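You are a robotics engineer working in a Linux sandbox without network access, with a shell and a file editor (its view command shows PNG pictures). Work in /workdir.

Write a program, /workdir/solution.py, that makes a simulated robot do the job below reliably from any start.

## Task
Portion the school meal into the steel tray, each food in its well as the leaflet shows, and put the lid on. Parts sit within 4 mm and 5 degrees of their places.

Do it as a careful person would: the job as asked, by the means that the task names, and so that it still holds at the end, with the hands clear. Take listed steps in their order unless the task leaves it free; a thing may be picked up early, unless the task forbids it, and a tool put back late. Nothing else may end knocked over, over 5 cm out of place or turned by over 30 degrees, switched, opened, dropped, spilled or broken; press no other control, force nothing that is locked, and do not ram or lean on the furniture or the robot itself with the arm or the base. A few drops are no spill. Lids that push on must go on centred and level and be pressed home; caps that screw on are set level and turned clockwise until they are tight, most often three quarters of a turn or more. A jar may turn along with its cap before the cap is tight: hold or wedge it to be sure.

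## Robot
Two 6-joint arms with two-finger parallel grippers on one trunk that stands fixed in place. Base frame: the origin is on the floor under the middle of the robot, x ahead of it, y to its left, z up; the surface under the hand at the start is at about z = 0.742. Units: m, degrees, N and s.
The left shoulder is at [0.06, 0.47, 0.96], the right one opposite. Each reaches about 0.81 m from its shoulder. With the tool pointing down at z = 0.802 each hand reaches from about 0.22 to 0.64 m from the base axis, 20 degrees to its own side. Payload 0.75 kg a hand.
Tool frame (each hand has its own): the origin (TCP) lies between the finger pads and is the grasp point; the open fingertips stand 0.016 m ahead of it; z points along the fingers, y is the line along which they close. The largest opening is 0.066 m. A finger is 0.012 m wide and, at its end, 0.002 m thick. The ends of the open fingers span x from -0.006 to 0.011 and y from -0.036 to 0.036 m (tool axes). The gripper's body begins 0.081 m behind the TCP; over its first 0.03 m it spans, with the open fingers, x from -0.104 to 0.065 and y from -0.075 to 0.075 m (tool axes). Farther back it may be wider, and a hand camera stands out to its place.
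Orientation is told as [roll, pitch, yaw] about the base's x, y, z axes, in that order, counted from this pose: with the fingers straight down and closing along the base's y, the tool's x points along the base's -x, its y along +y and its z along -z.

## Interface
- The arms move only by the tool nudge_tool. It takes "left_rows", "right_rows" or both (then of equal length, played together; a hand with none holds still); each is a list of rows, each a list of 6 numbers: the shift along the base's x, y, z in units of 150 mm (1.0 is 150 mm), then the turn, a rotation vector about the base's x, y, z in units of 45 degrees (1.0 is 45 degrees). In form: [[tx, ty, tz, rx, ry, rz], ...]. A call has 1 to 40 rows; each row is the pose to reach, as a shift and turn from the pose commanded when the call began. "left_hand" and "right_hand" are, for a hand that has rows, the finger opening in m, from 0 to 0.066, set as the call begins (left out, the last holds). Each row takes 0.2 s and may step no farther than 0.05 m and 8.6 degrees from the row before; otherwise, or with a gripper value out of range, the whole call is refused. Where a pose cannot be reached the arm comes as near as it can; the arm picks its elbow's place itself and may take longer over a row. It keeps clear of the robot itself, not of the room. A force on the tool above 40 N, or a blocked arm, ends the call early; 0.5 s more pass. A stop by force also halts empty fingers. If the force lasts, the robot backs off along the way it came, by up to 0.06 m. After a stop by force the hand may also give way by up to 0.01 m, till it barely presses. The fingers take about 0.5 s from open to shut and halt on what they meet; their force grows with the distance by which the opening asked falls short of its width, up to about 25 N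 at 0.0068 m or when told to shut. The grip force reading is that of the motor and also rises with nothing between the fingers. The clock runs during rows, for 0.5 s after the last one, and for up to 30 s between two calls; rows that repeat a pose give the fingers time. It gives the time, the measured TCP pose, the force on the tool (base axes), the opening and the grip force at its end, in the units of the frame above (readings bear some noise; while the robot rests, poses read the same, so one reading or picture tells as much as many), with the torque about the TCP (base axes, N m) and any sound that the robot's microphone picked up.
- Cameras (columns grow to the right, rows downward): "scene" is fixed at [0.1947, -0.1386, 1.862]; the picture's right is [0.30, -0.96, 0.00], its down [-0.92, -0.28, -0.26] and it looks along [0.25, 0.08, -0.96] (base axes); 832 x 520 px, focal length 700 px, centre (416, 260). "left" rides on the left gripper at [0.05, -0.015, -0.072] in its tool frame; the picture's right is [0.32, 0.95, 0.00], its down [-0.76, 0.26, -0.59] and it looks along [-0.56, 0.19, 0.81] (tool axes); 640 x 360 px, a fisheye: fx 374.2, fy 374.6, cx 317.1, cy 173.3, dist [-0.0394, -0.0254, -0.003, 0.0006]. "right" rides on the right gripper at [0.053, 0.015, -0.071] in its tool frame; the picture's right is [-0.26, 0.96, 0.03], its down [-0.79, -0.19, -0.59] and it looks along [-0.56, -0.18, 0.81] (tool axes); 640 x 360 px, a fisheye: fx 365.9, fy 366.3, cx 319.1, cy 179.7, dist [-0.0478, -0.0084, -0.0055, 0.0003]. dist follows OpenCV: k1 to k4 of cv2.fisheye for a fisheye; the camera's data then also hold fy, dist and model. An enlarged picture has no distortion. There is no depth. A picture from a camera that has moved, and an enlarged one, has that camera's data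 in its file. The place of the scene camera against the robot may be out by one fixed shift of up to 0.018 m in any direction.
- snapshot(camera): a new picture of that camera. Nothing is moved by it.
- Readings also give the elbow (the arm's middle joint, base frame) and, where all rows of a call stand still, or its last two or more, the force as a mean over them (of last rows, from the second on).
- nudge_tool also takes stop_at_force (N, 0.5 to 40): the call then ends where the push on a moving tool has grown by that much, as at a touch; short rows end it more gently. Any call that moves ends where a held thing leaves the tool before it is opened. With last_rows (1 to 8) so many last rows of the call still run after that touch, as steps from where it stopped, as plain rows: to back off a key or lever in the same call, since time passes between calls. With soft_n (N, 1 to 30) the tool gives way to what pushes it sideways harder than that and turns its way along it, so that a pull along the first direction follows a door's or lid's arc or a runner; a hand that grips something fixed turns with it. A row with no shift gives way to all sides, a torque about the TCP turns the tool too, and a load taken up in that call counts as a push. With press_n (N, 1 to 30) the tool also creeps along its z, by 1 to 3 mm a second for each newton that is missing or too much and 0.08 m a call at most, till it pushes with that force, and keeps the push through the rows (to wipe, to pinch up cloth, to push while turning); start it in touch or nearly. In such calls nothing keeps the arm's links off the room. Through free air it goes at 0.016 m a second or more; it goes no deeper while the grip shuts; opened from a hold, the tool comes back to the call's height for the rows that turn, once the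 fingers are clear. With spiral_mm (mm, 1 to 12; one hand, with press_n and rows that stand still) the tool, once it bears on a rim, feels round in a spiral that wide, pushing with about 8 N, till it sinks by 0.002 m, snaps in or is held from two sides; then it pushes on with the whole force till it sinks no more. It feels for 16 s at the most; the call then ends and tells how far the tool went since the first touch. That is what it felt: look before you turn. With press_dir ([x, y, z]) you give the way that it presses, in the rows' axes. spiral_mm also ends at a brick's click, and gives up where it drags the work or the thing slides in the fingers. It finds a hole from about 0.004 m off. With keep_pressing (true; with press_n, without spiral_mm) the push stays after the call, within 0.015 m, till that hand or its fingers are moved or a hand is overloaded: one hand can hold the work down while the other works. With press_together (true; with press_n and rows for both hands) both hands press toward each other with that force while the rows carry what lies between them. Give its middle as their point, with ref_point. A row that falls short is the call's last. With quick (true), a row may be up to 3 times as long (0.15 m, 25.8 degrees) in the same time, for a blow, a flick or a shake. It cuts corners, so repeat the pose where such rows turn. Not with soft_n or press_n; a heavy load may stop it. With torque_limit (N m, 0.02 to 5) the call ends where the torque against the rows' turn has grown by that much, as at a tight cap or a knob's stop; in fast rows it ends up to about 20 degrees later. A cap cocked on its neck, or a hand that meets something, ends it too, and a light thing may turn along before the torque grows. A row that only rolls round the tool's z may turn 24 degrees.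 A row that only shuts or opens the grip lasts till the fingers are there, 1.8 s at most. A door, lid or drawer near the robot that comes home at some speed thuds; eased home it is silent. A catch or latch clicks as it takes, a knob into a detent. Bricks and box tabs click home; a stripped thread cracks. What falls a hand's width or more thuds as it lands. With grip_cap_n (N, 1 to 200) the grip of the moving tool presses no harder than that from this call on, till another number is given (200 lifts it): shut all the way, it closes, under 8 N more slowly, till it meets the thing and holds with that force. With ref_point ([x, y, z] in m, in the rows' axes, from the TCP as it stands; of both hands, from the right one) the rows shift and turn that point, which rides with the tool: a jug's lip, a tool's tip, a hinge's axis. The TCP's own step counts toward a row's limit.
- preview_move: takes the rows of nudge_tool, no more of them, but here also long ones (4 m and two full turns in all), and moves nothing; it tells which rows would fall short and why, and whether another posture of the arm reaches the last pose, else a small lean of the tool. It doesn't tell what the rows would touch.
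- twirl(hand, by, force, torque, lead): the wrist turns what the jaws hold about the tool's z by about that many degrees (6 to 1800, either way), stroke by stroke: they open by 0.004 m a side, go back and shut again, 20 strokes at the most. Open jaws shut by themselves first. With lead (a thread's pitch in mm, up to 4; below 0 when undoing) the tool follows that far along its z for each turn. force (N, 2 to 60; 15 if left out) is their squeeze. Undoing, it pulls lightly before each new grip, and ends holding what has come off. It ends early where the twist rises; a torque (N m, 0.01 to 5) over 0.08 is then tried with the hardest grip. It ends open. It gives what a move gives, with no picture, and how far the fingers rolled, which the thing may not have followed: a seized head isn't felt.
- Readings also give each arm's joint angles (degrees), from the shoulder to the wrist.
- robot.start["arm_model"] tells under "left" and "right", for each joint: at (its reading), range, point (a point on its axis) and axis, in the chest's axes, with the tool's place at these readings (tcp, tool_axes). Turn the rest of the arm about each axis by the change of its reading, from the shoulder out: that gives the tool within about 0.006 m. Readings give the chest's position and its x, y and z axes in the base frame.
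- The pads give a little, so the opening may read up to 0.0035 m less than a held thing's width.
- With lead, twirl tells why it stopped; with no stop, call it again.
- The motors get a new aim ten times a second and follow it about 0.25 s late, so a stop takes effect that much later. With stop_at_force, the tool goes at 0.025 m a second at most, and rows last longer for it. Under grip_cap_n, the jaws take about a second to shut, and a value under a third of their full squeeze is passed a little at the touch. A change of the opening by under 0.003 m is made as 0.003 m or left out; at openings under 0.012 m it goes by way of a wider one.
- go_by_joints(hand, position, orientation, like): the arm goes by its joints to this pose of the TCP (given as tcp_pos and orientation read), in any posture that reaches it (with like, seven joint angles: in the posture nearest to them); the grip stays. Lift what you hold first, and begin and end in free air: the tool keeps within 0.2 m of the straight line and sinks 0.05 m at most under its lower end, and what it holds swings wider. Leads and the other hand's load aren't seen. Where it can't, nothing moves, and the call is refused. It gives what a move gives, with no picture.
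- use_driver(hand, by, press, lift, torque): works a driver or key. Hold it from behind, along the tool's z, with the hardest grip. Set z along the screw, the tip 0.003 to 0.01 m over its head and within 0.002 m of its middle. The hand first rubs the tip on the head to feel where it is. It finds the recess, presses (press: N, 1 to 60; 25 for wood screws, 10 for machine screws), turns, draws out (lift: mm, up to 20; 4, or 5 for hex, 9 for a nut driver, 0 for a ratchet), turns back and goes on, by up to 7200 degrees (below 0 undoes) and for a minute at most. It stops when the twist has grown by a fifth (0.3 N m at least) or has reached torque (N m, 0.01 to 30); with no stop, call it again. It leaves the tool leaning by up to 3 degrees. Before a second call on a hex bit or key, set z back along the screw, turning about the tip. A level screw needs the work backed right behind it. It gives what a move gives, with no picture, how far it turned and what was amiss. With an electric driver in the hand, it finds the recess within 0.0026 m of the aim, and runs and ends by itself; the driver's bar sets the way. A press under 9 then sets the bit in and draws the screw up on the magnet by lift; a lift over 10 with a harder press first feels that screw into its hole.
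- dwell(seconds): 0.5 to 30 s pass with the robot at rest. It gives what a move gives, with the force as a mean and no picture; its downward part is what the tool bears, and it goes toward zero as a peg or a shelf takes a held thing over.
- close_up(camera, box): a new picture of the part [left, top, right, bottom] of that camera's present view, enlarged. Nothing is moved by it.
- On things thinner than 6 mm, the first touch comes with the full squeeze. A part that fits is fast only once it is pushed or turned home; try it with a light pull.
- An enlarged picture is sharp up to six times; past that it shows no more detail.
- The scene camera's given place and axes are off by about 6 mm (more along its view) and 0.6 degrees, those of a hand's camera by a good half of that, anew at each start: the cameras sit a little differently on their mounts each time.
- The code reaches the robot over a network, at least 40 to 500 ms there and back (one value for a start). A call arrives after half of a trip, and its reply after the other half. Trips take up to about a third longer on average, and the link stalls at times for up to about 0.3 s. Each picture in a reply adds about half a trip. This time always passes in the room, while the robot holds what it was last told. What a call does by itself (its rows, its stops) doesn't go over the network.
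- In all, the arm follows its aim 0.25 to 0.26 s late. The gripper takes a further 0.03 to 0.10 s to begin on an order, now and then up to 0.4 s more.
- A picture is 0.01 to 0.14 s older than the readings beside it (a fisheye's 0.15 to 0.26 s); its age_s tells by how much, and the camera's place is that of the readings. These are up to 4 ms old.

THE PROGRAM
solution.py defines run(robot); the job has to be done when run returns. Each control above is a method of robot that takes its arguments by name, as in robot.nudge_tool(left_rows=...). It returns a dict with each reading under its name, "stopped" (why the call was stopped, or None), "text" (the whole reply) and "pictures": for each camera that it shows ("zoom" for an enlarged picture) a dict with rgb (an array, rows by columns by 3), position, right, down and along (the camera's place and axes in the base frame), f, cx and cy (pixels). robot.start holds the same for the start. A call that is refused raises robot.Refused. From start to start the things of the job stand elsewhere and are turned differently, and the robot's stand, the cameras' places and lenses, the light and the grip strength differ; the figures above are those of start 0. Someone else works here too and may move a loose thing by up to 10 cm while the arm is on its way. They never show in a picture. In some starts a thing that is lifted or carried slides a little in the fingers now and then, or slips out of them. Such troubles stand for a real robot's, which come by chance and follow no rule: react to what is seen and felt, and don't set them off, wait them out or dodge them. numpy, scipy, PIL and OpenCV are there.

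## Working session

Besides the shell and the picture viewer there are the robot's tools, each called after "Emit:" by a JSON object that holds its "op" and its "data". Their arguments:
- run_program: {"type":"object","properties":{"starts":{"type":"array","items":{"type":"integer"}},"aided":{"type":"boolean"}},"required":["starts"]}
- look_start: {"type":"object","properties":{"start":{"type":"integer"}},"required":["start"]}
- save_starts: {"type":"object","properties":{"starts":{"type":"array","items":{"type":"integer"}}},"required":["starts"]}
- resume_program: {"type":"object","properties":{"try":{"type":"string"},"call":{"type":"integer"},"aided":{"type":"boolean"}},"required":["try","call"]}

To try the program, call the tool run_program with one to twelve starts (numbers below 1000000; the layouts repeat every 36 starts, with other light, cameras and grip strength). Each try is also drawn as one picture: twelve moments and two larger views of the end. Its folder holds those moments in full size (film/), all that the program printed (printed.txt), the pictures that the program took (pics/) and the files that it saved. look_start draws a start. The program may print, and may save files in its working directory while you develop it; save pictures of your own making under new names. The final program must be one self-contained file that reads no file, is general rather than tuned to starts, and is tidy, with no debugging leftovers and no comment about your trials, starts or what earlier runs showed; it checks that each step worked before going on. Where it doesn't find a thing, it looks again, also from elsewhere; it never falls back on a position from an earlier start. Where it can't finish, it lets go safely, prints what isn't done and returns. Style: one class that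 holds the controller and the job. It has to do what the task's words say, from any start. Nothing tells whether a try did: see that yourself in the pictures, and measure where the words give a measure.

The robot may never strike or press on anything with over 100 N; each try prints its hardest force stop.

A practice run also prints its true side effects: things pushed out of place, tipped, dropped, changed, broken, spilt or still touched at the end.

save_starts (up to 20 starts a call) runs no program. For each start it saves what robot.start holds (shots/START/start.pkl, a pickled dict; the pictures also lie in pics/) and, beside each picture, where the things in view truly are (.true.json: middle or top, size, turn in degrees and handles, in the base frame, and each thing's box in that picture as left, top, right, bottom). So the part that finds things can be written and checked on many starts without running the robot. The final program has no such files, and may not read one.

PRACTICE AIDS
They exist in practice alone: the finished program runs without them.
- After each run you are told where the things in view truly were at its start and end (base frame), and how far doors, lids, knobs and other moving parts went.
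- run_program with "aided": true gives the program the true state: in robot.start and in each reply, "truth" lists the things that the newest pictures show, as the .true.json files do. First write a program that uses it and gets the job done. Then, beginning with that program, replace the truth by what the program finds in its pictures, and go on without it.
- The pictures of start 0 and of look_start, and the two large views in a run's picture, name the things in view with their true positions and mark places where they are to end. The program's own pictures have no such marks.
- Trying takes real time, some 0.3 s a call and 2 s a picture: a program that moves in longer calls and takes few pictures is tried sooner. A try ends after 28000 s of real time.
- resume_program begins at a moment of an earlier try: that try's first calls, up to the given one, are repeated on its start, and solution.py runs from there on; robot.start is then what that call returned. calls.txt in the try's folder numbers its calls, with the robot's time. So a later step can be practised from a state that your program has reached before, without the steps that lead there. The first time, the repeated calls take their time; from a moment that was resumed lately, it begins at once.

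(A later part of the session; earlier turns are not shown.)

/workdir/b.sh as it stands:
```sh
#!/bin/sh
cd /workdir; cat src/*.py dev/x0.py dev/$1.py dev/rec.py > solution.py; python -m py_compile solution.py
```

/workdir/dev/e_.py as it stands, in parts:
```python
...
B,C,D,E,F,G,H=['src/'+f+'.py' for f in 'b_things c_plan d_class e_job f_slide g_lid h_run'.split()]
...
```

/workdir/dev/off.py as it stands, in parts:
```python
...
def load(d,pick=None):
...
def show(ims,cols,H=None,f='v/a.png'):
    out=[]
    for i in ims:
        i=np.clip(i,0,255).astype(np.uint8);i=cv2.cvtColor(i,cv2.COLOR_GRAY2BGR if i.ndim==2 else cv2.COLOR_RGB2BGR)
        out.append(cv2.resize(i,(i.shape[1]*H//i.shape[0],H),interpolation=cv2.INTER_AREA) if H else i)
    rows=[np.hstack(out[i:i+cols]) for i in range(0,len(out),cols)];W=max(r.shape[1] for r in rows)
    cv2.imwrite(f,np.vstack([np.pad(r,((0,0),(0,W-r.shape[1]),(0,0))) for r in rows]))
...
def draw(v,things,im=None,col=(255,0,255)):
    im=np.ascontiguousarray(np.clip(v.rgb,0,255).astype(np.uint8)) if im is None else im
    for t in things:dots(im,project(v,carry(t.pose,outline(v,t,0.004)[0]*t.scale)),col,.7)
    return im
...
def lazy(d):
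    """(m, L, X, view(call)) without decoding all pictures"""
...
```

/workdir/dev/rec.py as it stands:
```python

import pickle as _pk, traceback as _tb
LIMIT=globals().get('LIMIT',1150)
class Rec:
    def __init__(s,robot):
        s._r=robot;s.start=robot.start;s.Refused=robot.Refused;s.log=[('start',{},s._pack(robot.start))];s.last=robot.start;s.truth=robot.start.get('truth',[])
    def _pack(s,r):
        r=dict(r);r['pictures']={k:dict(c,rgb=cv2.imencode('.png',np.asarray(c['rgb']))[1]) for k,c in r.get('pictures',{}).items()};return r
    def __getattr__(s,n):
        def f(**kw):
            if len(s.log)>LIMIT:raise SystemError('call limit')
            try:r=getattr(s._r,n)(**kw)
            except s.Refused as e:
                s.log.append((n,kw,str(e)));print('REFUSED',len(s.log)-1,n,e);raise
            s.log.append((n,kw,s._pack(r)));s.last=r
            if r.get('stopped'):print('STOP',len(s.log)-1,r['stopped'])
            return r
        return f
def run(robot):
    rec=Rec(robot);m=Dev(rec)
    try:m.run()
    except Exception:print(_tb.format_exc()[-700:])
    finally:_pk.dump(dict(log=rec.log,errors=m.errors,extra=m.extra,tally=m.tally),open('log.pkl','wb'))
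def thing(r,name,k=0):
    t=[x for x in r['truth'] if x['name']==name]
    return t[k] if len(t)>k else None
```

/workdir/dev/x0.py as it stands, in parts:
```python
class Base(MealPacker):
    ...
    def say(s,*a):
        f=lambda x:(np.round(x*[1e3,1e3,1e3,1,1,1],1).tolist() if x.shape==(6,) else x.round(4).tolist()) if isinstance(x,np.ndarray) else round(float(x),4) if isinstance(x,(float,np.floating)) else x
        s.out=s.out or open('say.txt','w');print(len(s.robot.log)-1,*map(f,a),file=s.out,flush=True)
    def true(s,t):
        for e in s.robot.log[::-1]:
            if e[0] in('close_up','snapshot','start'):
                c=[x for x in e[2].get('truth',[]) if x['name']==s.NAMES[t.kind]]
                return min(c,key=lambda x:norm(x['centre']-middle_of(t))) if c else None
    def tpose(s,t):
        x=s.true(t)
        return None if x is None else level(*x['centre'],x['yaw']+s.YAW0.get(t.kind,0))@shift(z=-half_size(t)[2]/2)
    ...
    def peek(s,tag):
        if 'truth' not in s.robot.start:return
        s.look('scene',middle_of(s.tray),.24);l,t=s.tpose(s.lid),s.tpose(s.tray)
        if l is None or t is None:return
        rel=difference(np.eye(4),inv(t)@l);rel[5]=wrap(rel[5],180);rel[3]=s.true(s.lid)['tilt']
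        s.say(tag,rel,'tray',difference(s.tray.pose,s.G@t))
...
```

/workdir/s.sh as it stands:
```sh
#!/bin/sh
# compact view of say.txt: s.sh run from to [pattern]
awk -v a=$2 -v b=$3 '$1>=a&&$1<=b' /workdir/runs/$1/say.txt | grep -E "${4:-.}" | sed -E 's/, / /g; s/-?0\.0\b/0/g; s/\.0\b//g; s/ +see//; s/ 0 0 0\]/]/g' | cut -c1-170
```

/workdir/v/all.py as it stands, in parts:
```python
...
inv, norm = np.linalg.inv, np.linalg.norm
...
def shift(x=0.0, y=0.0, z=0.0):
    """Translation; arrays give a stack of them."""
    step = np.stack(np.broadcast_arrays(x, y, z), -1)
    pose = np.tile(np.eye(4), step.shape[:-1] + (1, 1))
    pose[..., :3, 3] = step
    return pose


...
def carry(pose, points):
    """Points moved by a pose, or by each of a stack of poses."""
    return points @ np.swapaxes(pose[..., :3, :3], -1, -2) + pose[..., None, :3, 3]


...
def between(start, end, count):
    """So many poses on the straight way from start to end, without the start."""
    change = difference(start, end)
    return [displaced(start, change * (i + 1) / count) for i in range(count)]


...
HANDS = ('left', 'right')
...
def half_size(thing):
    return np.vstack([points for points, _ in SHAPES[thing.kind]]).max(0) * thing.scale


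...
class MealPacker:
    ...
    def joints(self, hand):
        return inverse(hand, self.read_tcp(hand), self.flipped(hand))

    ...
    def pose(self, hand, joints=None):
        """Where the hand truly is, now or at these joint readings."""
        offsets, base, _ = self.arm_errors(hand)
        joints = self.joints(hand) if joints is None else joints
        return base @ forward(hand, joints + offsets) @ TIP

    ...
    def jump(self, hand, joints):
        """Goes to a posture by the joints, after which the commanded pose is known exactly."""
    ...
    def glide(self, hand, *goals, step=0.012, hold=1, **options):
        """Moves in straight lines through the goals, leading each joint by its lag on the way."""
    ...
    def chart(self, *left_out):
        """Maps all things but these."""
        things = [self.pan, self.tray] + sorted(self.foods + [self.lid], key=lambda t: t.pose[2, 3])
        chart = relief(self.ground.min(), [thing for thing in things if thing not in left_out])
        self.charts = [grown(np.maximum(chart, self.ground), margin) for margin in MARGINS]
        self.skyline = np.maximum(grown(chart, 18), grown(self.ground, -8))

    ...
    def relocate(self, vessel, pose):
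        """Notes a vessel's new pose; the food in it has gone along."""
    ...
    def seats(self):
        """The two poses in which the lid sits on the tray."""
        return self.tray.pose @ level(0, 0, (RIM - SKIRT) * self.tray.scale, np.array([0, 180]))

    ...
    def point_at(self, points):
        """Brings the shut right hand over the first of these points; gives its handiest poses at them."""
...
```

```bash
cd /workdir/dev && cat t60.py && python t60.py runs/032_start144 734 748; python t60.py runs/032_start144 757 790 | awk 'NR%3==0'; cd ..; for r in 169 179 165 173 149; do ./s.sh 032_start$r 0 1200 'under|hooked| low| rim| out|home| down .*tray' | tail -7; done
```

```text
"""lid relative to tray per call: t60 run a b"""
from off import *
L=slim(sys.argv[1])['log'];a,b=map(int,sys.argv[2:4]);T={}
for i,(n,kw,r) in enumerate(L):
    if isinstance(r,str):continue
    for x in r.get('truth',[]):T[x['name']]=x
    if a<=i<=b and n!='close_up':
        l,t=T[NAMES['lid']],T[NAMES['tray']]
        rel=inv(level(*t['centre'],t['yaw']+90))@level(*l['centre'],l['yaw']+90)
        print(i,len(kw.get('right_rows',[])),'t%.1f'%r['time_s'],np.round(rel[:3,3]*1e3,1),'yaw %.0f tilt'%wrap(yaw_of(rel),180),l['tilt'],'tray',np.round(np.array(t['centre'][:2])*1e3),'g%.0f'%(1e3*r['right_finger_gap']))
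734 4 t2018.4 [-0.5 16.1 77. ] yaw 0 tilt 23 tray [382. -77.] g10
735 9 t2021.0 [ 1.1 18.4 59. ] yaw 0 tilt 22 tray [382. -77.] g10
737 9 t2024.1 [ 0.7  8.2 62. ] yaw -1 tilt 22 tray [381. -79.] g10
739 3 t2026.0 [ 0.7  8.2 60. ] yaw -1 tilt 20 tray [381. -79.] g20
740 3 t2027.6 [ 0.2  5.1 49. ] yaw -1 tilt 14 tray [381. -79.] g66
741 25 t2033.4 [ 4.9 13.9 35. ] yaw 2 tilt 7 tray [381. -79.] g66
743 10 t2036.6 [ 3.6 15.8 27. ] yaw 3 tilt 1 tray [381. -79.] g66
745 13 t2040.3 [ 3.6 15.8 27. ] yaw 3 tilt 1 tray [381. -79.] g66
748 40 t2050.1 [ 3.6 15.8 27. ] yaw 3 tilt 1 tray [381. -79.] g66
760 4 t2097.6 [ 3.6 15.8 27. ] yaw 3 tilt 1 tray [381. -79.] g0
763 27 t2108.2 [ 4.4 16.9 28. ] yaw 3 tilt 1 tray [381. -79.] g0
766 10 t2114.1 [ 5.2 18.  28. ] yaw 3 tilt 1 tray [381. -79.] g0
769 7 t2120.4 [ 5.1 19.  28. ] yaw 3 tilt 2 tray [382. -79.] g0
772 4 t2132.2 [ 5.1 19.  28. ] yaw 3 tilt 2 tray [382. -79.] g0
775 6 t2138.6 [ 7.7 21.5 28. ] yaw 3 tilt 2 tray [382. -79.] g0
778 38 t2151.1 [ 7.7 21.5 28. ] yaw 3 tilt 2 tray [382. -79.] g0
781 6 t2157.2 [ 7.6 22.5 28. ] yaw 3 tilt 2 tray [382. -79.] g0
784 6 t2163.5 [ 8.3 24.6 28. ] yaw 3 tilt 2 tray [382. -79.] g0
787 4 t2172.1 [ 8.3 24.6 28. ] yaw 3 tilt 2 tray [382. -79.] g0
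790 34 t2186.1 [-2.9 27.9 26. ] yaw 0 tilt 1 tray [376. -78.] g0
665 under 12.1787 0.9091 0.9091 [-0.1444 -0.04] 15 180 False [30 14] [20 13]
683 down [-13.6 -3.4 76.2 15 0 1] tray [0 0 0 0 0 0.6]
685 hooked [-6.8 -8.2 78.2 15 0 1] tray [0 -5 0 0 0 1.6]
689 low [0.1 -7.1 51.2 4 0 1] tray [0 -5 0 0 0 1.6]
691 rim [1.4 -8.9 48.2 3 0 0] tray [0 -5 0 0 0 1.6]
694 out [1.3 -7.9 42.2 2 0 0] tray [0 -5 0 0 0 1.6]
778 home [-1.5 2.8 39.2] tray [8 -4 0 0 0 0.6]
618 under 42.594 0 0 [-0.06 0.1069] 15 180 True [18 8] [38 20]
635 down [1.2 -13.9 76.3 22 0 0] tray [0 0 0 0 0 0.1]
637 hooked [-0.2 -8.1 77.3 22 0 0] tray [-6 0 0 0 0 -0.9]
642 low [-2.4 -15.3 49.3 7 0 2] tray [-6 0 0 0 0 -0.9]
644 rim [-3.2 -17.4 42.3 1 0 3] tray [-6 0 0 0 0 -0.9]
647 out [-3.2 -17.4 42.3 1 0 3] tray [-6 0 0 0 0 -0.9]
742 home [2 0.2 39.3] tray [-10 1 0 0 0 -0.9]
550 under 28.9136 1.0909 1.0909 [-0.1453 0.04] -15 0 False [18 8] [38 20]
566 down [19 2.7 92.2 22 0 1] tray [0 0 0 0 0 -0.3]
568 hooked [12.1 1.6 92.2 22 0 0] tray [-2 -6 0 0 0 0.7]
572 low [8.1 2.7 53.2 6 0 -1] tray [-2 -6 0 0 0 0.7]
574 rim [8 -1.3 42.2 1 0 -1] tray [-2 -6 0 0 0 0.7]
577 out [8 -1.3 42.2 1 0 -1] tray [-2 -6 0 0 0 0.7]
658 home [-0.1 -2 39.2] tray [1 -5 0 0 0 0.7]
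778 under 49.4705 32.7273 32.7273 [-0.04 -0.1067] -45 0 False [18 8] [20 13]
795 down [-1.8 -11 63.3 15 0 0] tray [0 0 0 0 0 -0.7]
797 hooked [2 -3 64.3 15 0 0] tray [0 -3 0 0 0 0.3]
802 low [1 0 50.3 6 0 0] tray [0 -3 0 0 0 0.3]
804 rim [2 1 45.3 4 0 -1] tray [0 -3 0 0 0 0.3]
807 out [0 -1 39.3 0 0 -1] tray [0 -3 0 0 0 0.3]
863 home [-2 -2 39.3] tray [5 0 0 0 0 -0.7]
503 under 24.7017 0 0 [-0.1 0.1126] 30 180 False [18 8] [20 13]
520 down [-1.9 10 68.9 15 0 -1] tray [0 0 0 0 0 0.8]
522 hooked [-3.4 2.9 68.9 15 0 0] tray [-1 -2 0 0 0 -0.2]
526 low [0.8 -1.8 51.9 6 0 1] tray [-1 -2 0 0 0 -0.2]
528 rim [0.8 -1.8 48.9 4 0 0] tray [-1 -2 0 0 0 -0.2]
531 out [0.9 0.4 40.9 0 0 1] tray [-1 -3 0 0 0 -0.2]
576 home [2.8 1.1 40.9] tray [1 -2 0 0 0 0.8]
```

View /workdir/runs/032_start144/film.png

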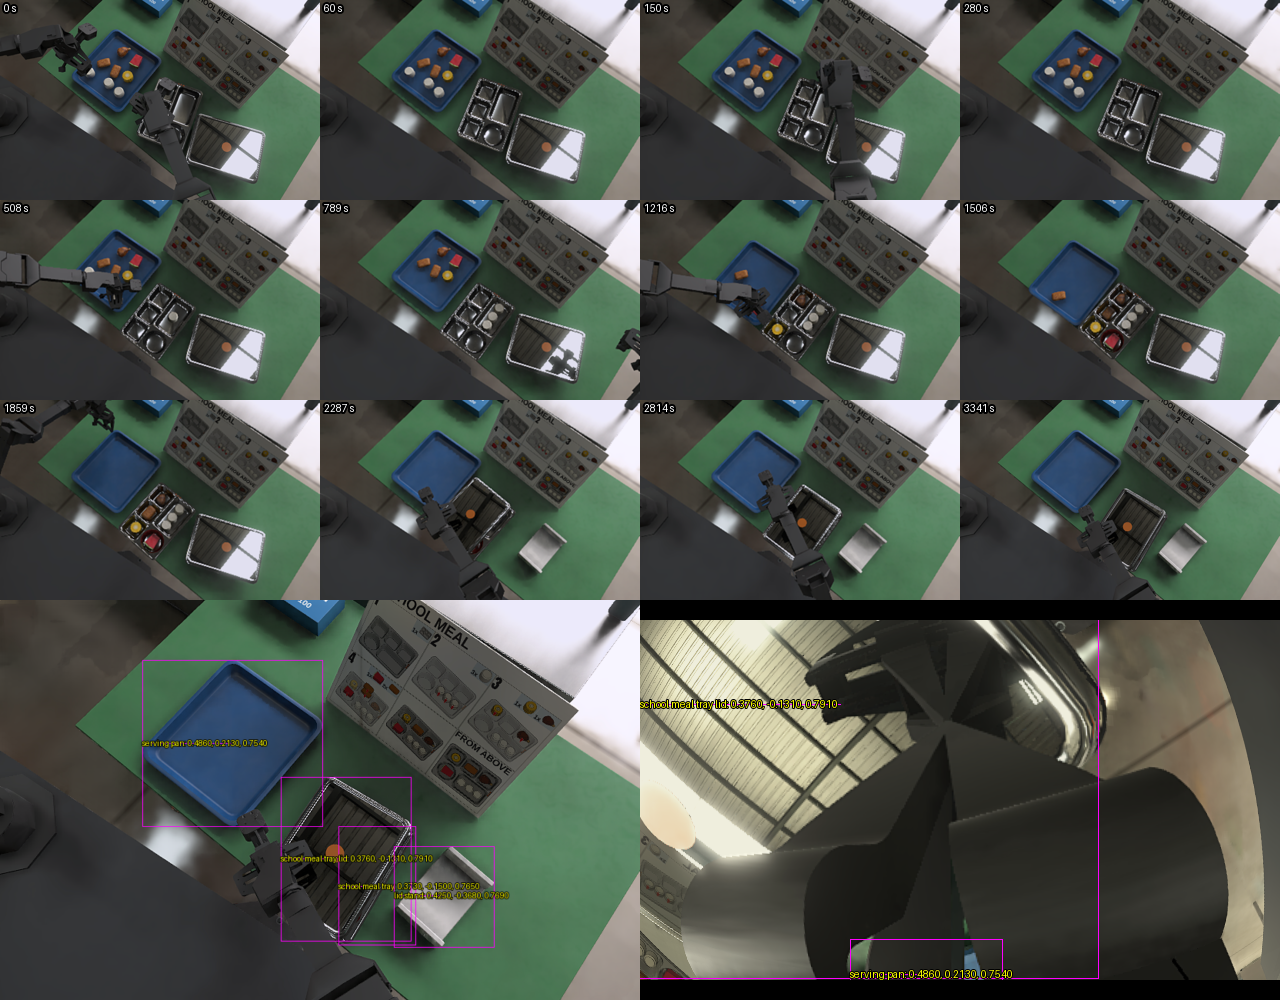

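```bash
cd /workdir
cat dev/x6.py dev/mkr.py dev/w.py; sed -n 884,888p runs/032_start144/calls.txt | cut -c1-120
```

```text
class Dev(Base):
    def __init__(s,rec):
        import glob
        for f in glob.glob('/workdir/v/resume/*.pkl'):
            W=_pk.load(open(f,'rb'))
            if np.abs(np.subtract(W['reading']['right_tcp_pos'],rec.start['right_tcp_pos'])).max()<.002 and abs(W['reading']['time_s']-rec.start['time_s'])<2:break
        else:raise SystemError('no world %s'%rec.start['time_s'])
        now=rec.start;rec.start=W.pop('start');super().__init__(rec);vars(s).update(W);s.reading=now
        for h in HANDS:s.jump(h,s.joints(h))
        s.chart()
    def set_up(s):pass
    def portion(s):pass
"""mkr run call: world for resuming at the last move before that call"""
from w import *
d,c=sys.argv[1],int(sys.argv[2]);L=pickle.load(open(d+'/log.pkl','rb'))['log']
while L[c][0]=='close_up':c-=1
m=run_world(d,c);W={k:v for k,v in vars(m).items() if k not in('robot','charts','skyline','say','note','saved')};W['start']=unpack(L[0][2])
os.makedirs('v/resume',exist_ok=True);pickle.dump(W,open('v/resume/%s_%d.pkl'%(d[5:],c),'wb'));print(d,c,m.reading['time_s'],[l for l in open(d+'/calls.txt') if l.split()[0].strip(':.')==str(c)][0][:80])
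"""offline worlds from the saved starts"""
from off import *
import json
def shot_world(n):
    f=Fake();f.start=pickle.load(open(f'shots/{n}/start.pkl','rb'));m=MealPacker(f)
    T={}
    for g in glob.glob(f'shots/{n}/pics/*.true.json'):
        for t in json.load(open(g))['things']:T[(t['name'],tuple(t['centre']))]=t
    K={v:k for k,v in NAMES.items()};T=list(T.values());sc=[t for t in T if t['name']==NAMES['tray']][0]['size'][1]/.285
    for t in T:
        k=K.get(t['name'])
        if k is None:continue
        th=thing_at(k,true_pose(k,t),sc if k!='pan' else t['size'][0]/.288)
        if k in COLOUR:m.foods.append(th)
        else:setattr(m,k,th)
    m.table=m.tray.pose[2,3];c=f.start['pictures']['scene']
    v=SimpleNamespace(camera='scene',raw=np.asarray(c['rgb']),stated=m.stated_pose(c),focal=c['f'],centre=np.array([c['cx'],c['cy']]),limbs=m.limbs('left')+m.limbs('right'));m.develop(v)
    m.table_top,m.ground=map_table([v],m.table,[m.tray,m.pan,m.lid]);m.chart();m.say=m.note=lambda *a:None
    return m
def pic(m,ghost=(),hands=(),txt=''):
    m.chart();im=np.clip((m.charts[1]-m.ground.min())*3+60*m.table_top+20,0,255).astype(np.uint8);im=cv2.cvtColor(im,cv2.COLOR_GRAY2RGB)
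    for t in ghost:cv2.polylines(im,[cv2.convexHull(np.c_[cells(body(t))[::-1]])],True,(255,255,0),4)
    for h,c in zip(hands,[(255,0,0),(0,255,255)]*9):dots(im,np.c_[cells(carry(h,hand_points(WIDE)))[::-1]],c,6)
    for h in HANDS:cv2.circle(im,[int(x) for x in cells(SHOULDER[h])[::-1]],660,(0,160,255),3)
    im=cv2.resize(im[1150:200:-1,1750:250:-1],None,fx=.17,fy=.17,interpolation=cv2.INTER_AREA);cv2.putText(im,txt,(4,20),0,.6,(255,128,0),2);return im
if __name__=='__main__':show([pic(shot_world(n),txt=str(n)) for n in range(36)],6)
def run_world(d,call):
    """world of a run, with things at their true places at that call"""
    D=slim(d);L=D['log'];f=Fake();f.start=L[0][2];m=MealPacker(f);vars(m).update(pickle.load(open(d+'/world.pkl','rb')));m.say=m.note=lambda *a:None
    T={};K={v:k for k,v in NAMES.items()};first=None
    for n,kw,r in L[:call+1]:
        if isinstance(r,str):continue
        if 'left_tcp_pos' in r:m.reading=r
        for k in K:
            c=[x for x in r.get('truth',[]) if x['name']==k]
            if len(c)>=len(T.get(k,[0])):T[k]=c
        first=first or T.get(NAMES['tray'])
    G=shift(*(m.tray.pose-true_pose('tray',first[0]))[:3,3]);m.foods=[]
    for name,c in T.items():
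        for t in c:
            k=K[name];p=G@true_pose(k,t)
            if k in COLOUR:m.foods.append(thing_at(k,p,m.tray.scale))
            else:v=getattr(m,k);v.pose=p@turn('z',180*(k!='tray' and abs(yaw_of(inv(v.pose)@p))>90))
    m.chart();return m
884 2490.8 s close_up
885 2499.8 s nudge_tool
886 2504.4 s nudge_tool
887 2505.9 s nudge_tool
888 2507.5 s nudge_tool
```

```bash
cd /workdir/dev && python mkr.py runs/032_start144 884 && cat > x8.py <<'E'
class Dev(Base):
    def __init__(s,rec):
        import glob
        for f in glob.glob('/workdir/v/resume/*.pkl'):
            W=_pk.load(open(f,'rb'))
            if np.abs(np.subtract(W['reading']['right_tcp_pos'],rec.start['right_tcp_pos'])).max()<.002 and abs(W['reading']['time_s']-rec.start['time_s'])<2:break
        else:raise SystemError('no world %s'%rec.start['time_s'])
        now=rec.start;rec.start=W.pop('start');super().__init__(rec);vars(s).update(W);s.reading=now
        for h in HANDS:s.jump(h,s.joints(h))
        s.chart()
    def pk(s,t):s.peek(t);s.say('   F',np.array(s.reading['right_contact_force']),s.true(s.tray)['tilt'],(inv(s.tray.pose)@s.pose('right'))[:3,3])
    def run(s):
        s.peek('start');half=half_size(s.lid)
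        d=(inv(s.lid.pose)@s.tray.pose)[:3,3];side=np.array([0,-np.sign(d[1]),0]);over=abs(d[1])
        a,b=s.point_at(carry(s.lid.pose,side*(half+[[-.008],[-.008-over-.006]])+[0,0,half[2]]))
        for depth in (0,.004,.008):
            s.glide('right',shift(z=-depth)@a,step=.004);s.pk('pressed')
        for p in between(a,b,4):s.glide('right',shift(z=-depth)@p,step=.004);s.pk('drag')
        s.glide('right',shift(z=.03)@s.pose('right'));s.pk('end')
E
cd .. && ./b.sh x8
```

```text
runs/032_start144 882 2489.3 882 2489.3 s nudge_tool
```

Emit:
{"op": "resume_program", "data": {"try": "032_start144", "call": 882, "aided": true}}

```text
start 144: the program ran to its end; ended at 2529 s after 22 calls; force stops 0; side effects: none; picture: runs/033_start144/film.png
truly, at the start (base frame, m): school meal tray middle [0.436, -0.109, 0.765], turned -79.0 degrees; rice round middle [0.406, 0.309, 0.765], turned -38.0 degrees; rice round middle [0.41, 0.203, 0.765], turned 122.0 degrees; rice round middle [0.399, 0.138, 0.765], turned -16.0 degrees; tempeh block middle [0.484, 0.287, 0.755], turned 138.0 degrees; tempeh block middle [0.478, 0.216, 0.755], turned -167.0 degrees; fried drumstick middle [0.582, 0.239, 0.762], turned -34.0 degrees; corn cob piece middle [0.483, 0.148, 0.764], turned 17.0 degrees; watermelon piece middle [0.571, 0.16, 0.758], turned -85.0 degrees; school meal tray lid middle [0.431, -0.378, 0.797], turned 15.0 degrees; serving pan middle [0.49, 0.214, 0.754], turned -95.0 degrees; lid stand middle [0.429, -0.365, 0.769], turned -100.0 degrees; leaflet middle [0.762, -0.149, 0.886], turned -99.0 degrees
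truly, at the end (base frame, m): school meal tray middle [0.374, -0.104, 0.765], turned -96.0 degrees; rice round middle [0.468, -0.155, 0.764], turned -135.0 degrees; rice round middle [0.375, -0.147, 0.764], turned -108.0 degrees; rice round middle [0.419, -0.149, 0.764], turned -174.0 degrees; tempeh block middle [0.379, -0.055, 0.754], turned -7.0 degrees; tempeh block middle [0.38, -0.053, 0.77], turned -6.0 degrees; fried drumstick middle [0.467, -0.062, 0.761], turned -5.0 degrees; corn cob piece middle [0.295, -0.047, 0.763], turned 2.0 degrees; watermelon piece middle [0.288, -0.137, 0.757], turned -95.0 degrees; school meal tray lid middle [0.377, -0.087, 0.791], turned 84.0 degrees; serving pan middle [0.486, 0.213, 0.754], turned -96.0 degrees; lid stand middle [0.425, -0.368, 0.769], turned -101.0 degrees; leaflet middle [0.762, -0.149, 0.886], turned -99.0 degrees
```

```bash
cd /workdir && ./s.sh 033_start144 0 2000
```

```text
3 start [1.2 17.2 41.5 1 0 0] tray [0 0 0]
8 pressed [1.2 17.2 41.5 1 0 0] tray [0 0 0]
8    F [-4.8 -8.6 1.1] 0 [-0.0002 0.1171 0.0579]
10 pressed [1.1 18.2 41.5 1 0 0] tray [0 0 0]
10    F [0.4 -0.5 0.5] 0 [0.002 0.1197 0.0571]
12 pressed [2 19.3 41.5 1 0 -1] tray [0 0 0]
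12    F [2.8 6.2 7.7] 0 [0.003 0.121 0.0566]
14 drag [2.2 17.3 41.5 1 0 0] tray [0 0 0]
14    F [1 3.7 2.7] 0 [0.0016 0.1178 0.0573]
16 drag [1.2 17.2 41.5 1 0 0] tray [0 0 0]
16    F [-0.9 -0.7 2.9] 0 [0.0005 0.1124 0.0572]
18 drag [1.2 17.2 41.5 1 0 0] tray [0 0 0]
18    F [-1.8 -1.6 3.4] 0 [-0.0005 0.1074 0.0572]
20 drag [1.2 17.2 41.5 1 0 0] tray [0 0 0]
20    F [0.7 2.9 3.3] 0 [-0.0008 0.103 0.0576]
22 end [1.2 17.2 41.5 1 0 0] tray [0 0 0]
22    F [4 8.9 -0.3] 0 [-0.0005 0.1035 0.087]
```

```bash
cd /workdir && sed -i 's/for depth in (0,.004,.008):/for depth in (.008,.012,.016,.02):/; s/between(a,b,4)/between(a,b,5)/; s/-over-.006/-over-.012/' dev/x8.py && ./b.sh x8
```

```text
(no output)
```

Emit:
{"op": "resume_program", "data": {"try": "032_start144", "call": 882, "aided": true}}

```text
start 144: the program ran to its end; ended at 2537 s after 26 calls; force stops 0; side effects: the hand isn't clear of wj cover; picture: runs/034_start144/film.png
truly, at the start (base frame, m): school meal tray middle [0.436, -0.109, 0.765], turned -79.0 degrees; rice round middle [0.406, 0.309, 0.765], turned -38.0 degrees; rice round middle [0.41, 0.203, 0.765], turned 122.0 degrees; rice round middle [0.399, 0.138, 0.765], turned -16.0 degrees; tempeh block middle [0.484, 0.287, 0.755], turned 138.0 degrees; tempeh block middle [0.478, 0.216, 0.755], turned -167.0 degrees; fried drumstick middle [0.582, 0.239, 0.762], turned -34.0 degrees; corn cob piece middle [0.483, 0.148, 0.764], turned 17.0 degrees; watermelon piece middle [0.571, 0.16, 0.758], turned -85.0 degrees; school meal tray lid middle [0.431, -0.378, 0.797], turned 15.0 degrees; serving pan middle [0.49, 0.214, 0.754], turned -95.0 degrees; lid stand middle [0.429, -0.365, 0.769], turned -100.0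 degrees; leaflet middle [0.762, -0.149, 0.886], turned -99.0 degrees
truly, at the end (base frame, m): school meal tray middle [0.376, -0.137, 0.765], turned -91.0 degrees; school meal tray lid middle [0.376, -0.112, 0.791], turned 90.0 degrees; serving pan middle [0.486, 0.213, 0.754], turned -96.0 degrees; lid stand middle [0.425, -0.368, 0.769], turned -101.0 degrees; leaflet middle [0.762, -0.149, 0.886], turned -99.0 degrees
```

```bash
cd /workdir && ./s.sh 034_start144 0 2000
```

```text
3 start [1.2 17.2 41.5 1 0 0] tray [0 0 0]
8 pressed [2.9 20.4 42.5 2 0 -1] tray [0 0 0]
8    F [1.1 2.2 8.2] 0 [0.0012 0.1208 0.0566]
10 pressed [2.8 21.4 41.5 1 0 -1] tray [0 0 0]
10    F [-8 -10 8.4] 0 [0.0013 0.1215 0.0567]
12 pressed [3.2 26.5 66.5 19 0 0] tray [0 1 0]
12    F [2.4 7.6 8] 0 [0.0013 0.125 0.0524]
14 pressed [2 43.2 82.5 34 0 0] tray [2 -16 0 0 0 2]
14    F [-2.6 -1.8 2.6] 0 [-0.0003 0.123 0.0391]
16 drag [2.5 35.3 68.5 22 0 1] tray [1 -18 0 0 0 2]
16    F [-3.9 -3.1 3.8] 0 [-0.0016 0.1209 0.0459]
18 drag [4.1 27.4 59.5 15 0 2] tray [1 -18 0 0 0 2]
18    F [-2.6 -2.1 5.8] 0 [-0.0026 0.1168 0.0507]
20 drag [5.5 29.3 67.5 20 0 2] tray [1 -23 0 0 0 3]
20    F [-1.1 1.5 5.4] 0 [-0.0035 0.1109 0.0489]
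22 drag [2.8 22.2 54.5 10 0 1] tray [1 -23 0 0 0 3]
22    F [-2.9 1.4 8.6] 0 [-0.0037 0.1076 0.0535]
24 drag [3.1 50.1 101.5 49 0 2] tray [2 -33 0 0 0 5]
24    F [-1.5 1.8 2] 0 [-0.0052 0.0951 0.0407]
26 end [-0.4 25 41.5 1 0 1] tray [2 -33 0 0 0 5]
26    F [-1.1 -1.8 -0.5] 0 [-0.0049 0.0948 0.0719]
```

```bash
cd /workdir && python - <<'E'
s=open('dev/x8.py').read();s=s[:s.index("    def run(s):")]+'''    def run(s):
        s.peek('start');half=half_size(s.lid)
        for step in (.012,.024,.045):
            s.relocate(s.tray,s.G@s.tpose(s.tray));s.lid.pose=s.G@s.tpose(s.lid);s.lid.pose[2,3]=s.seats()[0,2,3];s.chart()
            d=(inv(s.lid.pose)@s.tray.pose)[:3,3];side=np.array([0,-np.sign(d[1]),0]);over=abs(d[1])
            if over<14:break
            a,b=s.point_at(carry(s.lid.pose,side*(half+[[.025],[-.012]])-[0,0,.002]))
            s.glide('right',a,step=.006);s.glide('right',b,step=step);s.pk('push %g'%step)
            s.glide('right',shift(z=.04)@a);s.pk('end')
'''
open('dev/x8.py','w').write(s)
E
./b.sh x8
```

```text
(no output)
```

Emit:
{"op": "resume_program", "data": {"try": "032_start144", "call": 882, "aided": true}}

```text
start 144: the program ran to its end; ended at 2492 s after 3 calls; force stops 0; side effects: none; picture: runs/035_start144/film.png
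truly, at the start (base frame, m): school meal tray middle [0.436, -0.109, 0.765], turned -79.0 degrees; rice round middle [0.406, 0.309, 0.765], turned -38.0 degrees; rice round middle [0.41, 0.203, 0.765], turned 122.0 degrees; rice round middle [0.399, 0.138, 0.765], turned -16.0 degrees; tempeh block middle [0.484, 0.287, 0.755], turned 138.0 degrees; tempeh block middle [0.478, 0.216, 0.755], turned -167.0 degrees; fried drumstick middle [0.582, 0.239, 0.762], turned -34.0 degrees; corn cob piece middle [0.483, 0.148, 0.764], turned 17.0 degrees; watermelon piece middle [0.571, 0.16, 0.758], turned -85.0 degrees; school meal tray lid middle [0.431, -0.378, 0.797], turned 15.0 degrees; serving pan middle [0.49, 0.214, 0.754], turned -95.0 degrees; lid stand middle [0.429, -0.365, 0.769], turned -100.0 degrees; leaflet middle [0.762, -0.149, 0.886], turned -99.0 degrees
truly, at the end (base frame, m): school meal tray middle [0.374, -0.104, 0.765], turned -96.0 degrees; rice round middle [0.468, -0.155, 0.764], turned -135.0 degrees; rice round middle [0.375, -0.147, 0.764], turned -108.0 degrees; rice round middle [0.419, -0.149, 0.764], turned -174.0 degrees; school meal tray lid middle [0.377, -0.087, 0.791], turned 84.0 degrees
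```

```bash
cd /workdir && ./s.sh 035_start144 0 2000
```

```text
3 start [1.2 17.2 41.5 1 0 0] tray [0 0 0]
```

```bash
cd /workdir && cat runs/035_start144/printed.txt; tail -4 runs/035_start144/calls.txt; tail -12 dev/x8.py; cd dev; python - <<'E'
from off import *
L=pickle.load(open('runs/035_start144/log.pkl','rb'))['log']
for e in L:print(e[0],[(x['name'],x['centre'],x['yaw']) for x in e[2]['truth'] if 'tray' in x['name']])
E
```

```text
882 2489.3 s nudge_tool
883 2490.3 s go_by_joints
884 2491.4 s go_by_joints
885 2491.8 s close_up
        for h in HANDS:s.jump(h,s.joints(h))
        s.chart()
    def pk(s,t):s.peek(t);s.say('   F',np.array(s.reading['right_contact_force']),s.true(s.tray)['tilt'],(inv(s.tray.pose)@s.pose('right'))[:3,3])
    def run(s):
        s.peek('start');half=half_size(s.lid)
        for step in (.012,.024,.045):
            s.relocate(s.tray,s.G@s.tpose(s.tray));s.lid.pose=s.G@s.tpose(s.lid);s.lid.pose[2,3]=s.seats()[0,2,3];s.chart()
            d=(inv(s.lid.pose)@s.tray.pose)[:3,3];side=np.array([0,-np.sign(d[1]),0]);over=abs(d[1])
            if over<14:break
            a,b=s.point_at(carry(s.lid.pose,side*(half+[[.025],[-.012]])-[0,0,.002]))
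            s.glide('right',a,step=.006);s.glide('right',b,step=step);s.pk('push %g'%step)
            s.glide('right',shift(z=.04)@a);s.pk('end')
start [('school meal tray', [0.374, -0.104, 0.765], -96.0), ('school meal tray lid', [0.377, -0.087, 0.791], 84.0)]
go_by_joints [('school meal tray', [0.374, -0.104, 0.765], -96.0), ('school meal tray lid', [0.377, -0.087, 0.791], 84.0)]
go_by_joints [('school meal tray', [0.374, -0.104, 0.765], -96.0), ('school meal tray lid', [0.377, -0.087, 0.791], 84.0)]
close_up [('school meal tray', [0.374, -0.104, 0.765], -96.0), ('school meal tray lid', [0.377, -0.087, 0.791], 84.0)]
```

```bash
cd /workdir && sed -i 's/over<14/over<.014/' dev/x8.py && ./b.sh x8
```

```text
(no output)
```

Emit:
{"op": "resume_program", "data": {"try": "032_start144", "call": 882, "aided": true}}

```text
start 144: the program ran to its end; ended at 2552 s after 26 calls; force stops 0; side effects: none; picture: runs/036_start144/film.png
truly, at the start (base frame, m): school meal tray middle [0.436, -0.109, 0.765], turned -79.0 degrees; rice round middle [0.406, 0.309, 0.765], turned -38.0 degrees; rice round middle [0.41, 0.203, 0.765], turned 122.0 degrees; rice round middle [0.399, 0.138, 0.765], turned -16.0 degrees; tempeh block middle [0.484, 0.287, 0.755], turned 138.0 degrees; tempeh block middle [0.478, 0.216, 0.755], turned -167.0 degrees; fried drumstick middle [0.582, 0.239, 0.762], turned -34.0 degrees; corn cob piece middle [0.483, 0.148, 0.764], turned 17.0 degrees; watermelon piece middle [0.571, 0.16, 0.758], turned -85.0 degrees; school meal tray lid middle [0.431, -0.378, 0.797], turned 15.0 degrees; serving pan middle [0.49, 0.214, 0.754], turned -95.0 degrees; lid stand middle [0.429, -0.365, 0.769], turned -100.0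 degrees; leaflet middle [0.762, -0.149, 0.886], turned -99.0 degrees
truly, at the end (base frame, m): school meal tray middle [0.37, -0.164, 0.765], turned -95.0 degrees; school meal tray lid middle [0.372, -0.147, 0.791], turned 85.0 degrees; serving pan middle [0.486, 0.213, 0.754], turned -96.0 degrees; lid stand middle [0.425, -0.368, 0.769], turned -101.0 degrees; leaflet middle [0.762, -0.149, 0.886], turned -99.0 degrees
```

```bash
cd /workdir && ./s.sh 036_start144 0 2000
```

```text
3 start [1.2 17.2 41.5 1 0 0] tray [0 0 0]
9 push 0.012 [0.2 17.1 41.5 1 0 0] tray [-2 -19 0]
9    F [-1.7 0.7 1.2] 0 [-0.0026 0.1179 0.04]
11 end [0.2 17.1 41.5 1 0 0] tray [-2 -19 0]
11    F [3.1 5.5 -0.1] 0 [0.0024 0.1505 0.0771]
16 push 0.024 [0.5 17.1 41.5 1 0 0] tray [-1 -22 0 0 0 1]
16    F [-2.5 -3.6 0.1] 0 [-0.0024 0.1159 0.0379]
18 end [0.5 17.1 41.5 1 0 0] tray [-1 -22 0 0 0 1]
18    F [-2.4 -4.5 0.4] 0 [0.0012 0.1495 0.0799]
24 push 0.045 [0.5 17.1 41.5 1 0 0] tray [-1 -19 0]
24    F [4.7 9.1 1.1] 0 [-0.0025 0.1175 0.0383]
26 end [0.5 17.1 41.5 1 0 0] tray [-1 -19 0]
26    F [7.2 9.6 -1] 0 [-0.0005 0.1492 0.0723]
```

```bash
cd /workdir; for r in runs/02[2-9]_* runs/03[0-2]_*; do [ -f $r/say.txt ] && grep -q hooked $r/say.txt && echo "$(basename $r) $(grep under $r/say.txt | tail -1 | sed -E 's/.*\] (-?[0-9]+ [0-9]+) (True|False)/\1/') $(grep -E ' (hooked|low|rim|out) ' $r/say.txt | head -4 | sed -E 's/^[0-9]+ //; s/ tray.*//; s/, 0.0,//' | tr '\n' ' ')" | sed -E 's/,//g; s/\.0\b//g'; done; cat dev/t65.py dev/t16.py
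```

```text
022_start4 0 180 [18 8] [36 14] hooked [18.1 -0.2 78.4 17 1] low [14.1 0.3 51.4 5 1] out [13.1 0.4 42.4 1 1] 
026_start100 -15 180 [18 8] [36 14] hooked [17.9 -0.1 74.9 18 -0 1] low [16.6 1.7 49.9 6 -0 0] out [16.1 0.8 40.9 1 -0 0] 
026_start102 -15 180 [18 8] [36 14] hooked [10.9 13 63.5 14 -3] low [21.4 6.8 55.5 8 3] out [19 22.5 44.5 2 -1] 
026_start103 30 180 [18 8] [36 14] hooked [-0.5 14.3 62.7 14 -1] low [0.8 16.1 49.7 6 0] out [2 16.9 42.7 2 0] 
026_start11 -15 180 [18 8] [36 14] hooked [17.5 -0.2 73.4 16 0] low [14.3 -0.5 50.4 5 0] out [4.4 1 41.4 1 -0 1] 
026_start14 0 180 [18 8] [36 14] hooked [18.4 -0.5 75.7 16 0] low [15.3 -0.1 50.7 5 0] out [15.3 -0.1 42.7 1 -1] 
026_start15 15 180 [18 8] [36 14] hooked [-18.7 0.2 78.1 16 0] low [-15.2 1.3 51.1 4 0] out [-14.3 1 44.1 1 0] 
027_start104 30 180 [18 8] [36 14] hooked [-0.1 -4.1 69.6 16 0] low [-2.5 -21.1 50.6 7 -0 2] out [-1.6 -21.3 42.6 1 -0 2] 
027_start105 -15 0 [18 8] [36 14] hooked [1.6 -3.2 68.3 16 -0 0] low [2.8 -18.5 51.3 8 -2] out [2.6 -19.5 42.3 1 -3] 
027_start106 0 0 [18 8] [36 14] hooked [-5.3 2.7 76.8 17 -0 0] low [-6.2 3.2 54.8 7 -0 0] out [1.4 2.7 37.8 -0 0] 
027_start25 15 0 [30 14] [42 20] hooked [-11.2 -6.6 92.2 22 0] low [-23.3 -10.2 52.2 5 1] out [-23.9 -9.4 44.2 2 1] 
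028_start25 0 0 [18 8] [28 15] TROUBLE RuntimeError('the lid is out of reach') [('cover' 1760) ('way_under_lid' 1535)] TROUBLE RuntimeError('the lid is out of reach') [('cover' 1760) ('way_under_lid' 1535)] TROUBLE RuntimeError('the lid is out of reach') [('cover' 1760) ('way_under_lid' 1535)] hooked [-7 -1.2 82.2 18 0] 
029_start104 -15 0 [18 8] [38 20] hooked [2.1 -7.8 78.6 21 0] low [3.5 -10.2 51.6 7 -1] rim [1.5 -13.9 42.6 2 -2] out [1.5 -13.9 42.6 2 -2] 
030_start105 -15 0 [18 8] [20 13] hooked [1.6 -3.2 67.3 16 0] low [1 -0.1 50.3 6 0] rim [1.1 0.9 47.3 5 0] out [1 -0.1 39.3 0 -1] 
032_start144 30 0 [42 20] [38 20] hooked [0.7 8.2 77.5 22 -1] low [4.9 13.9 50.5 7 -0 2] rim [3.6 15.8 42.5 1 -0 3] out [3.6 15.8 42.5 1 -0 3] 
032_start149 30 180 [18 8] [20 13] hooked [-3.4 2.9 68.9 15 0] low [0.8 -1.8 51.9 6 -0 1] rim [0.8 -1.8 48.9 4 0] out [0.9 0.4 40.9 -0 1] 
032_start165 -15 0 [18 8] [38 20] hooked [12.1 1.6 92.2 22 0] low [8.1 2.7 53.2 6 -1] rim [8 -1.3 42.2 1 -1] out [8 -1.3 42.2 1 -1] 
032_start169 15 180 [30 14] [20 13] hooked [-6.8 -8.2 78.2 15 1] low [0.1 -7.1 51.2 4 1] rim [1.4 -8.9 48.2 3 0] out [1.3 -7.9 42.2 2 0] 
032_start173 -45 0 [18 8] [20 13] hooked [2 -3 64.3 15 -0 0] low [1 50.3 6 -0 0] rim [2 1 45.3 4 -1] out [0 -1 39.3 0 -1] 
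032_start179 15 180 [18 8] [38 20] hooked [-0.2 -8.1 77.3 22 0] low [-2.4 -15.3 49.3 7 2] rim [-3.2 -17.4 42.3 1 3] out [-3.2 -17.4 42.3 1 3] 
from w import *
ims=[]
for n in map(int,sys.argv[1:]):
    m=shot_world(n);grips=lid_grips(m.lid);log=[];sc=m.sequence_costs
    def f(p,fl):r=sc(p,fl);log.append((p,fl,r));return r
    m.sequence_costs=f;W=m.lid_ways();print(n,len(grips),[(int(fl),int(np.isfinite(r.min(1)).sum())) for p,fl,r in log],len(W));why=Counter();ex=None
    for p,fl,r in log[2:]:
        tp,_,t=log[fl]
        for i in np.flatnonzero(np.isfinite(t.min(1)+r.min(1))):
            first,last=shift(z=.04)@tp[i,t[i].argmin(),-1],p[i,r[i].argmin(),0];held=thing_at('lid',inv(holding_lid(grips[i])),1.06*m.lid.scale)
            P=m.raised(np.array([first]+between(first,last,8)),held);J=m.joints_for('right',P,fl)
            k='high%s'%''.join('%d'%z for z in P[:,2,3]>1) if P[:,2,3].max()>1 else 'range' if not in_range(J).all() else 'turn' if np.abs(np.diff(J,axis=0)).max()>36 else 'ok';why[k]+=1
            c=t[i].min()+r[i].min()+grips[i].cost
            if ex is None or c<ex[0]:ex=c,P,held
    print('  ',dict(why));ims.append(pic(m,[thing_at('lid',p@ex[2].pose,m.lid.scale) for p in ex[1][::4]],ex[1][[0,-1]],str(n)) if ex else pic(m))
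show(ims,3,330)
"""offline dry run of the planning on saved starts"""
from w import *
def dry(m):
    o=[];m.pan_home=m.pan.pose;g=[thing_at(t.kind,t.pose,t.scale) for t in (m.pan,m.tray)]
    def slide(v,p):
        c,h,_=m.slide_grip(v,p);d=difference(v.pose,p[-1]);o.append('%s(%.0f,%.0f,%.0f %s%.0f)'%(v.kind.upper(),d[0]*1e3,d[1]*1e3,d[5],h[0],c));m.relocate(v,p[-1])
    def transfer(w):
        was=w.food.pose;m.foods.remove(w.food);m.foods.append(w.food);w.food.pose=w.goal
        o.append(('%s%s%.0f'%(w.food.kind[0],'' if w.hand=='right' else 'L',w.cost)) if lies_in(w.food,m.tray) else '>%s%.0f'%(w.food.kind[0],w.cost))
    m.slide,m.transfer,m.survey,m.refind,m.find_in_pan=slide,transfer,lambda:0,lambda *a:0,lambda:None
    try:
        m.portion();m.return_pan()
        if m.lid_cost()>120:m.improve(m.tray,m.slide_paths(m.tray,TRAY_TURNS),0,m.lid_cost)
    except RuntimeError as e:o.append('FAIL '+str(e))
    return o
if __name__=='__main__':
  for n in list(map(int,sys.argv[1:])) or range(36):
    m=shot_world(n);t0=time.time()
    paint(m.table_top,np.vstack([underside(t,1.15) for t in (m.pan,m.tray)]+[np.c_[np.argwhere(m.table_top[::10,::10])/100+MAP_CORNER,np.zeros(int(m.table_top[::10,::10].sum()))]]),1)
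    print(n,*dry(m),'%.0fs'%(time.time()-t0),end=' ')
    import resource;W=m.lid_ways();print('lid',len(W),*[round(w.cost) for w in W[:8:7]],flush=True)
```

```bash
cd /workdir/dev && cat > t70.py <<'E'
from off import *
ims=[]
for d,cs in (('169',(406,407,409,410)),('179',(333,336)),('149',(139,142))):
    m,L,X,view=lazy('runs/032_start'+d)
    for c in cs:
        v=view(c);im=draw(v,[a for k,a,b in X if k==c]);im[v.mask==0]//=2;ims.append(im)
show(ims,4,300)
E
python t70.py
```

```text
(no output)
```

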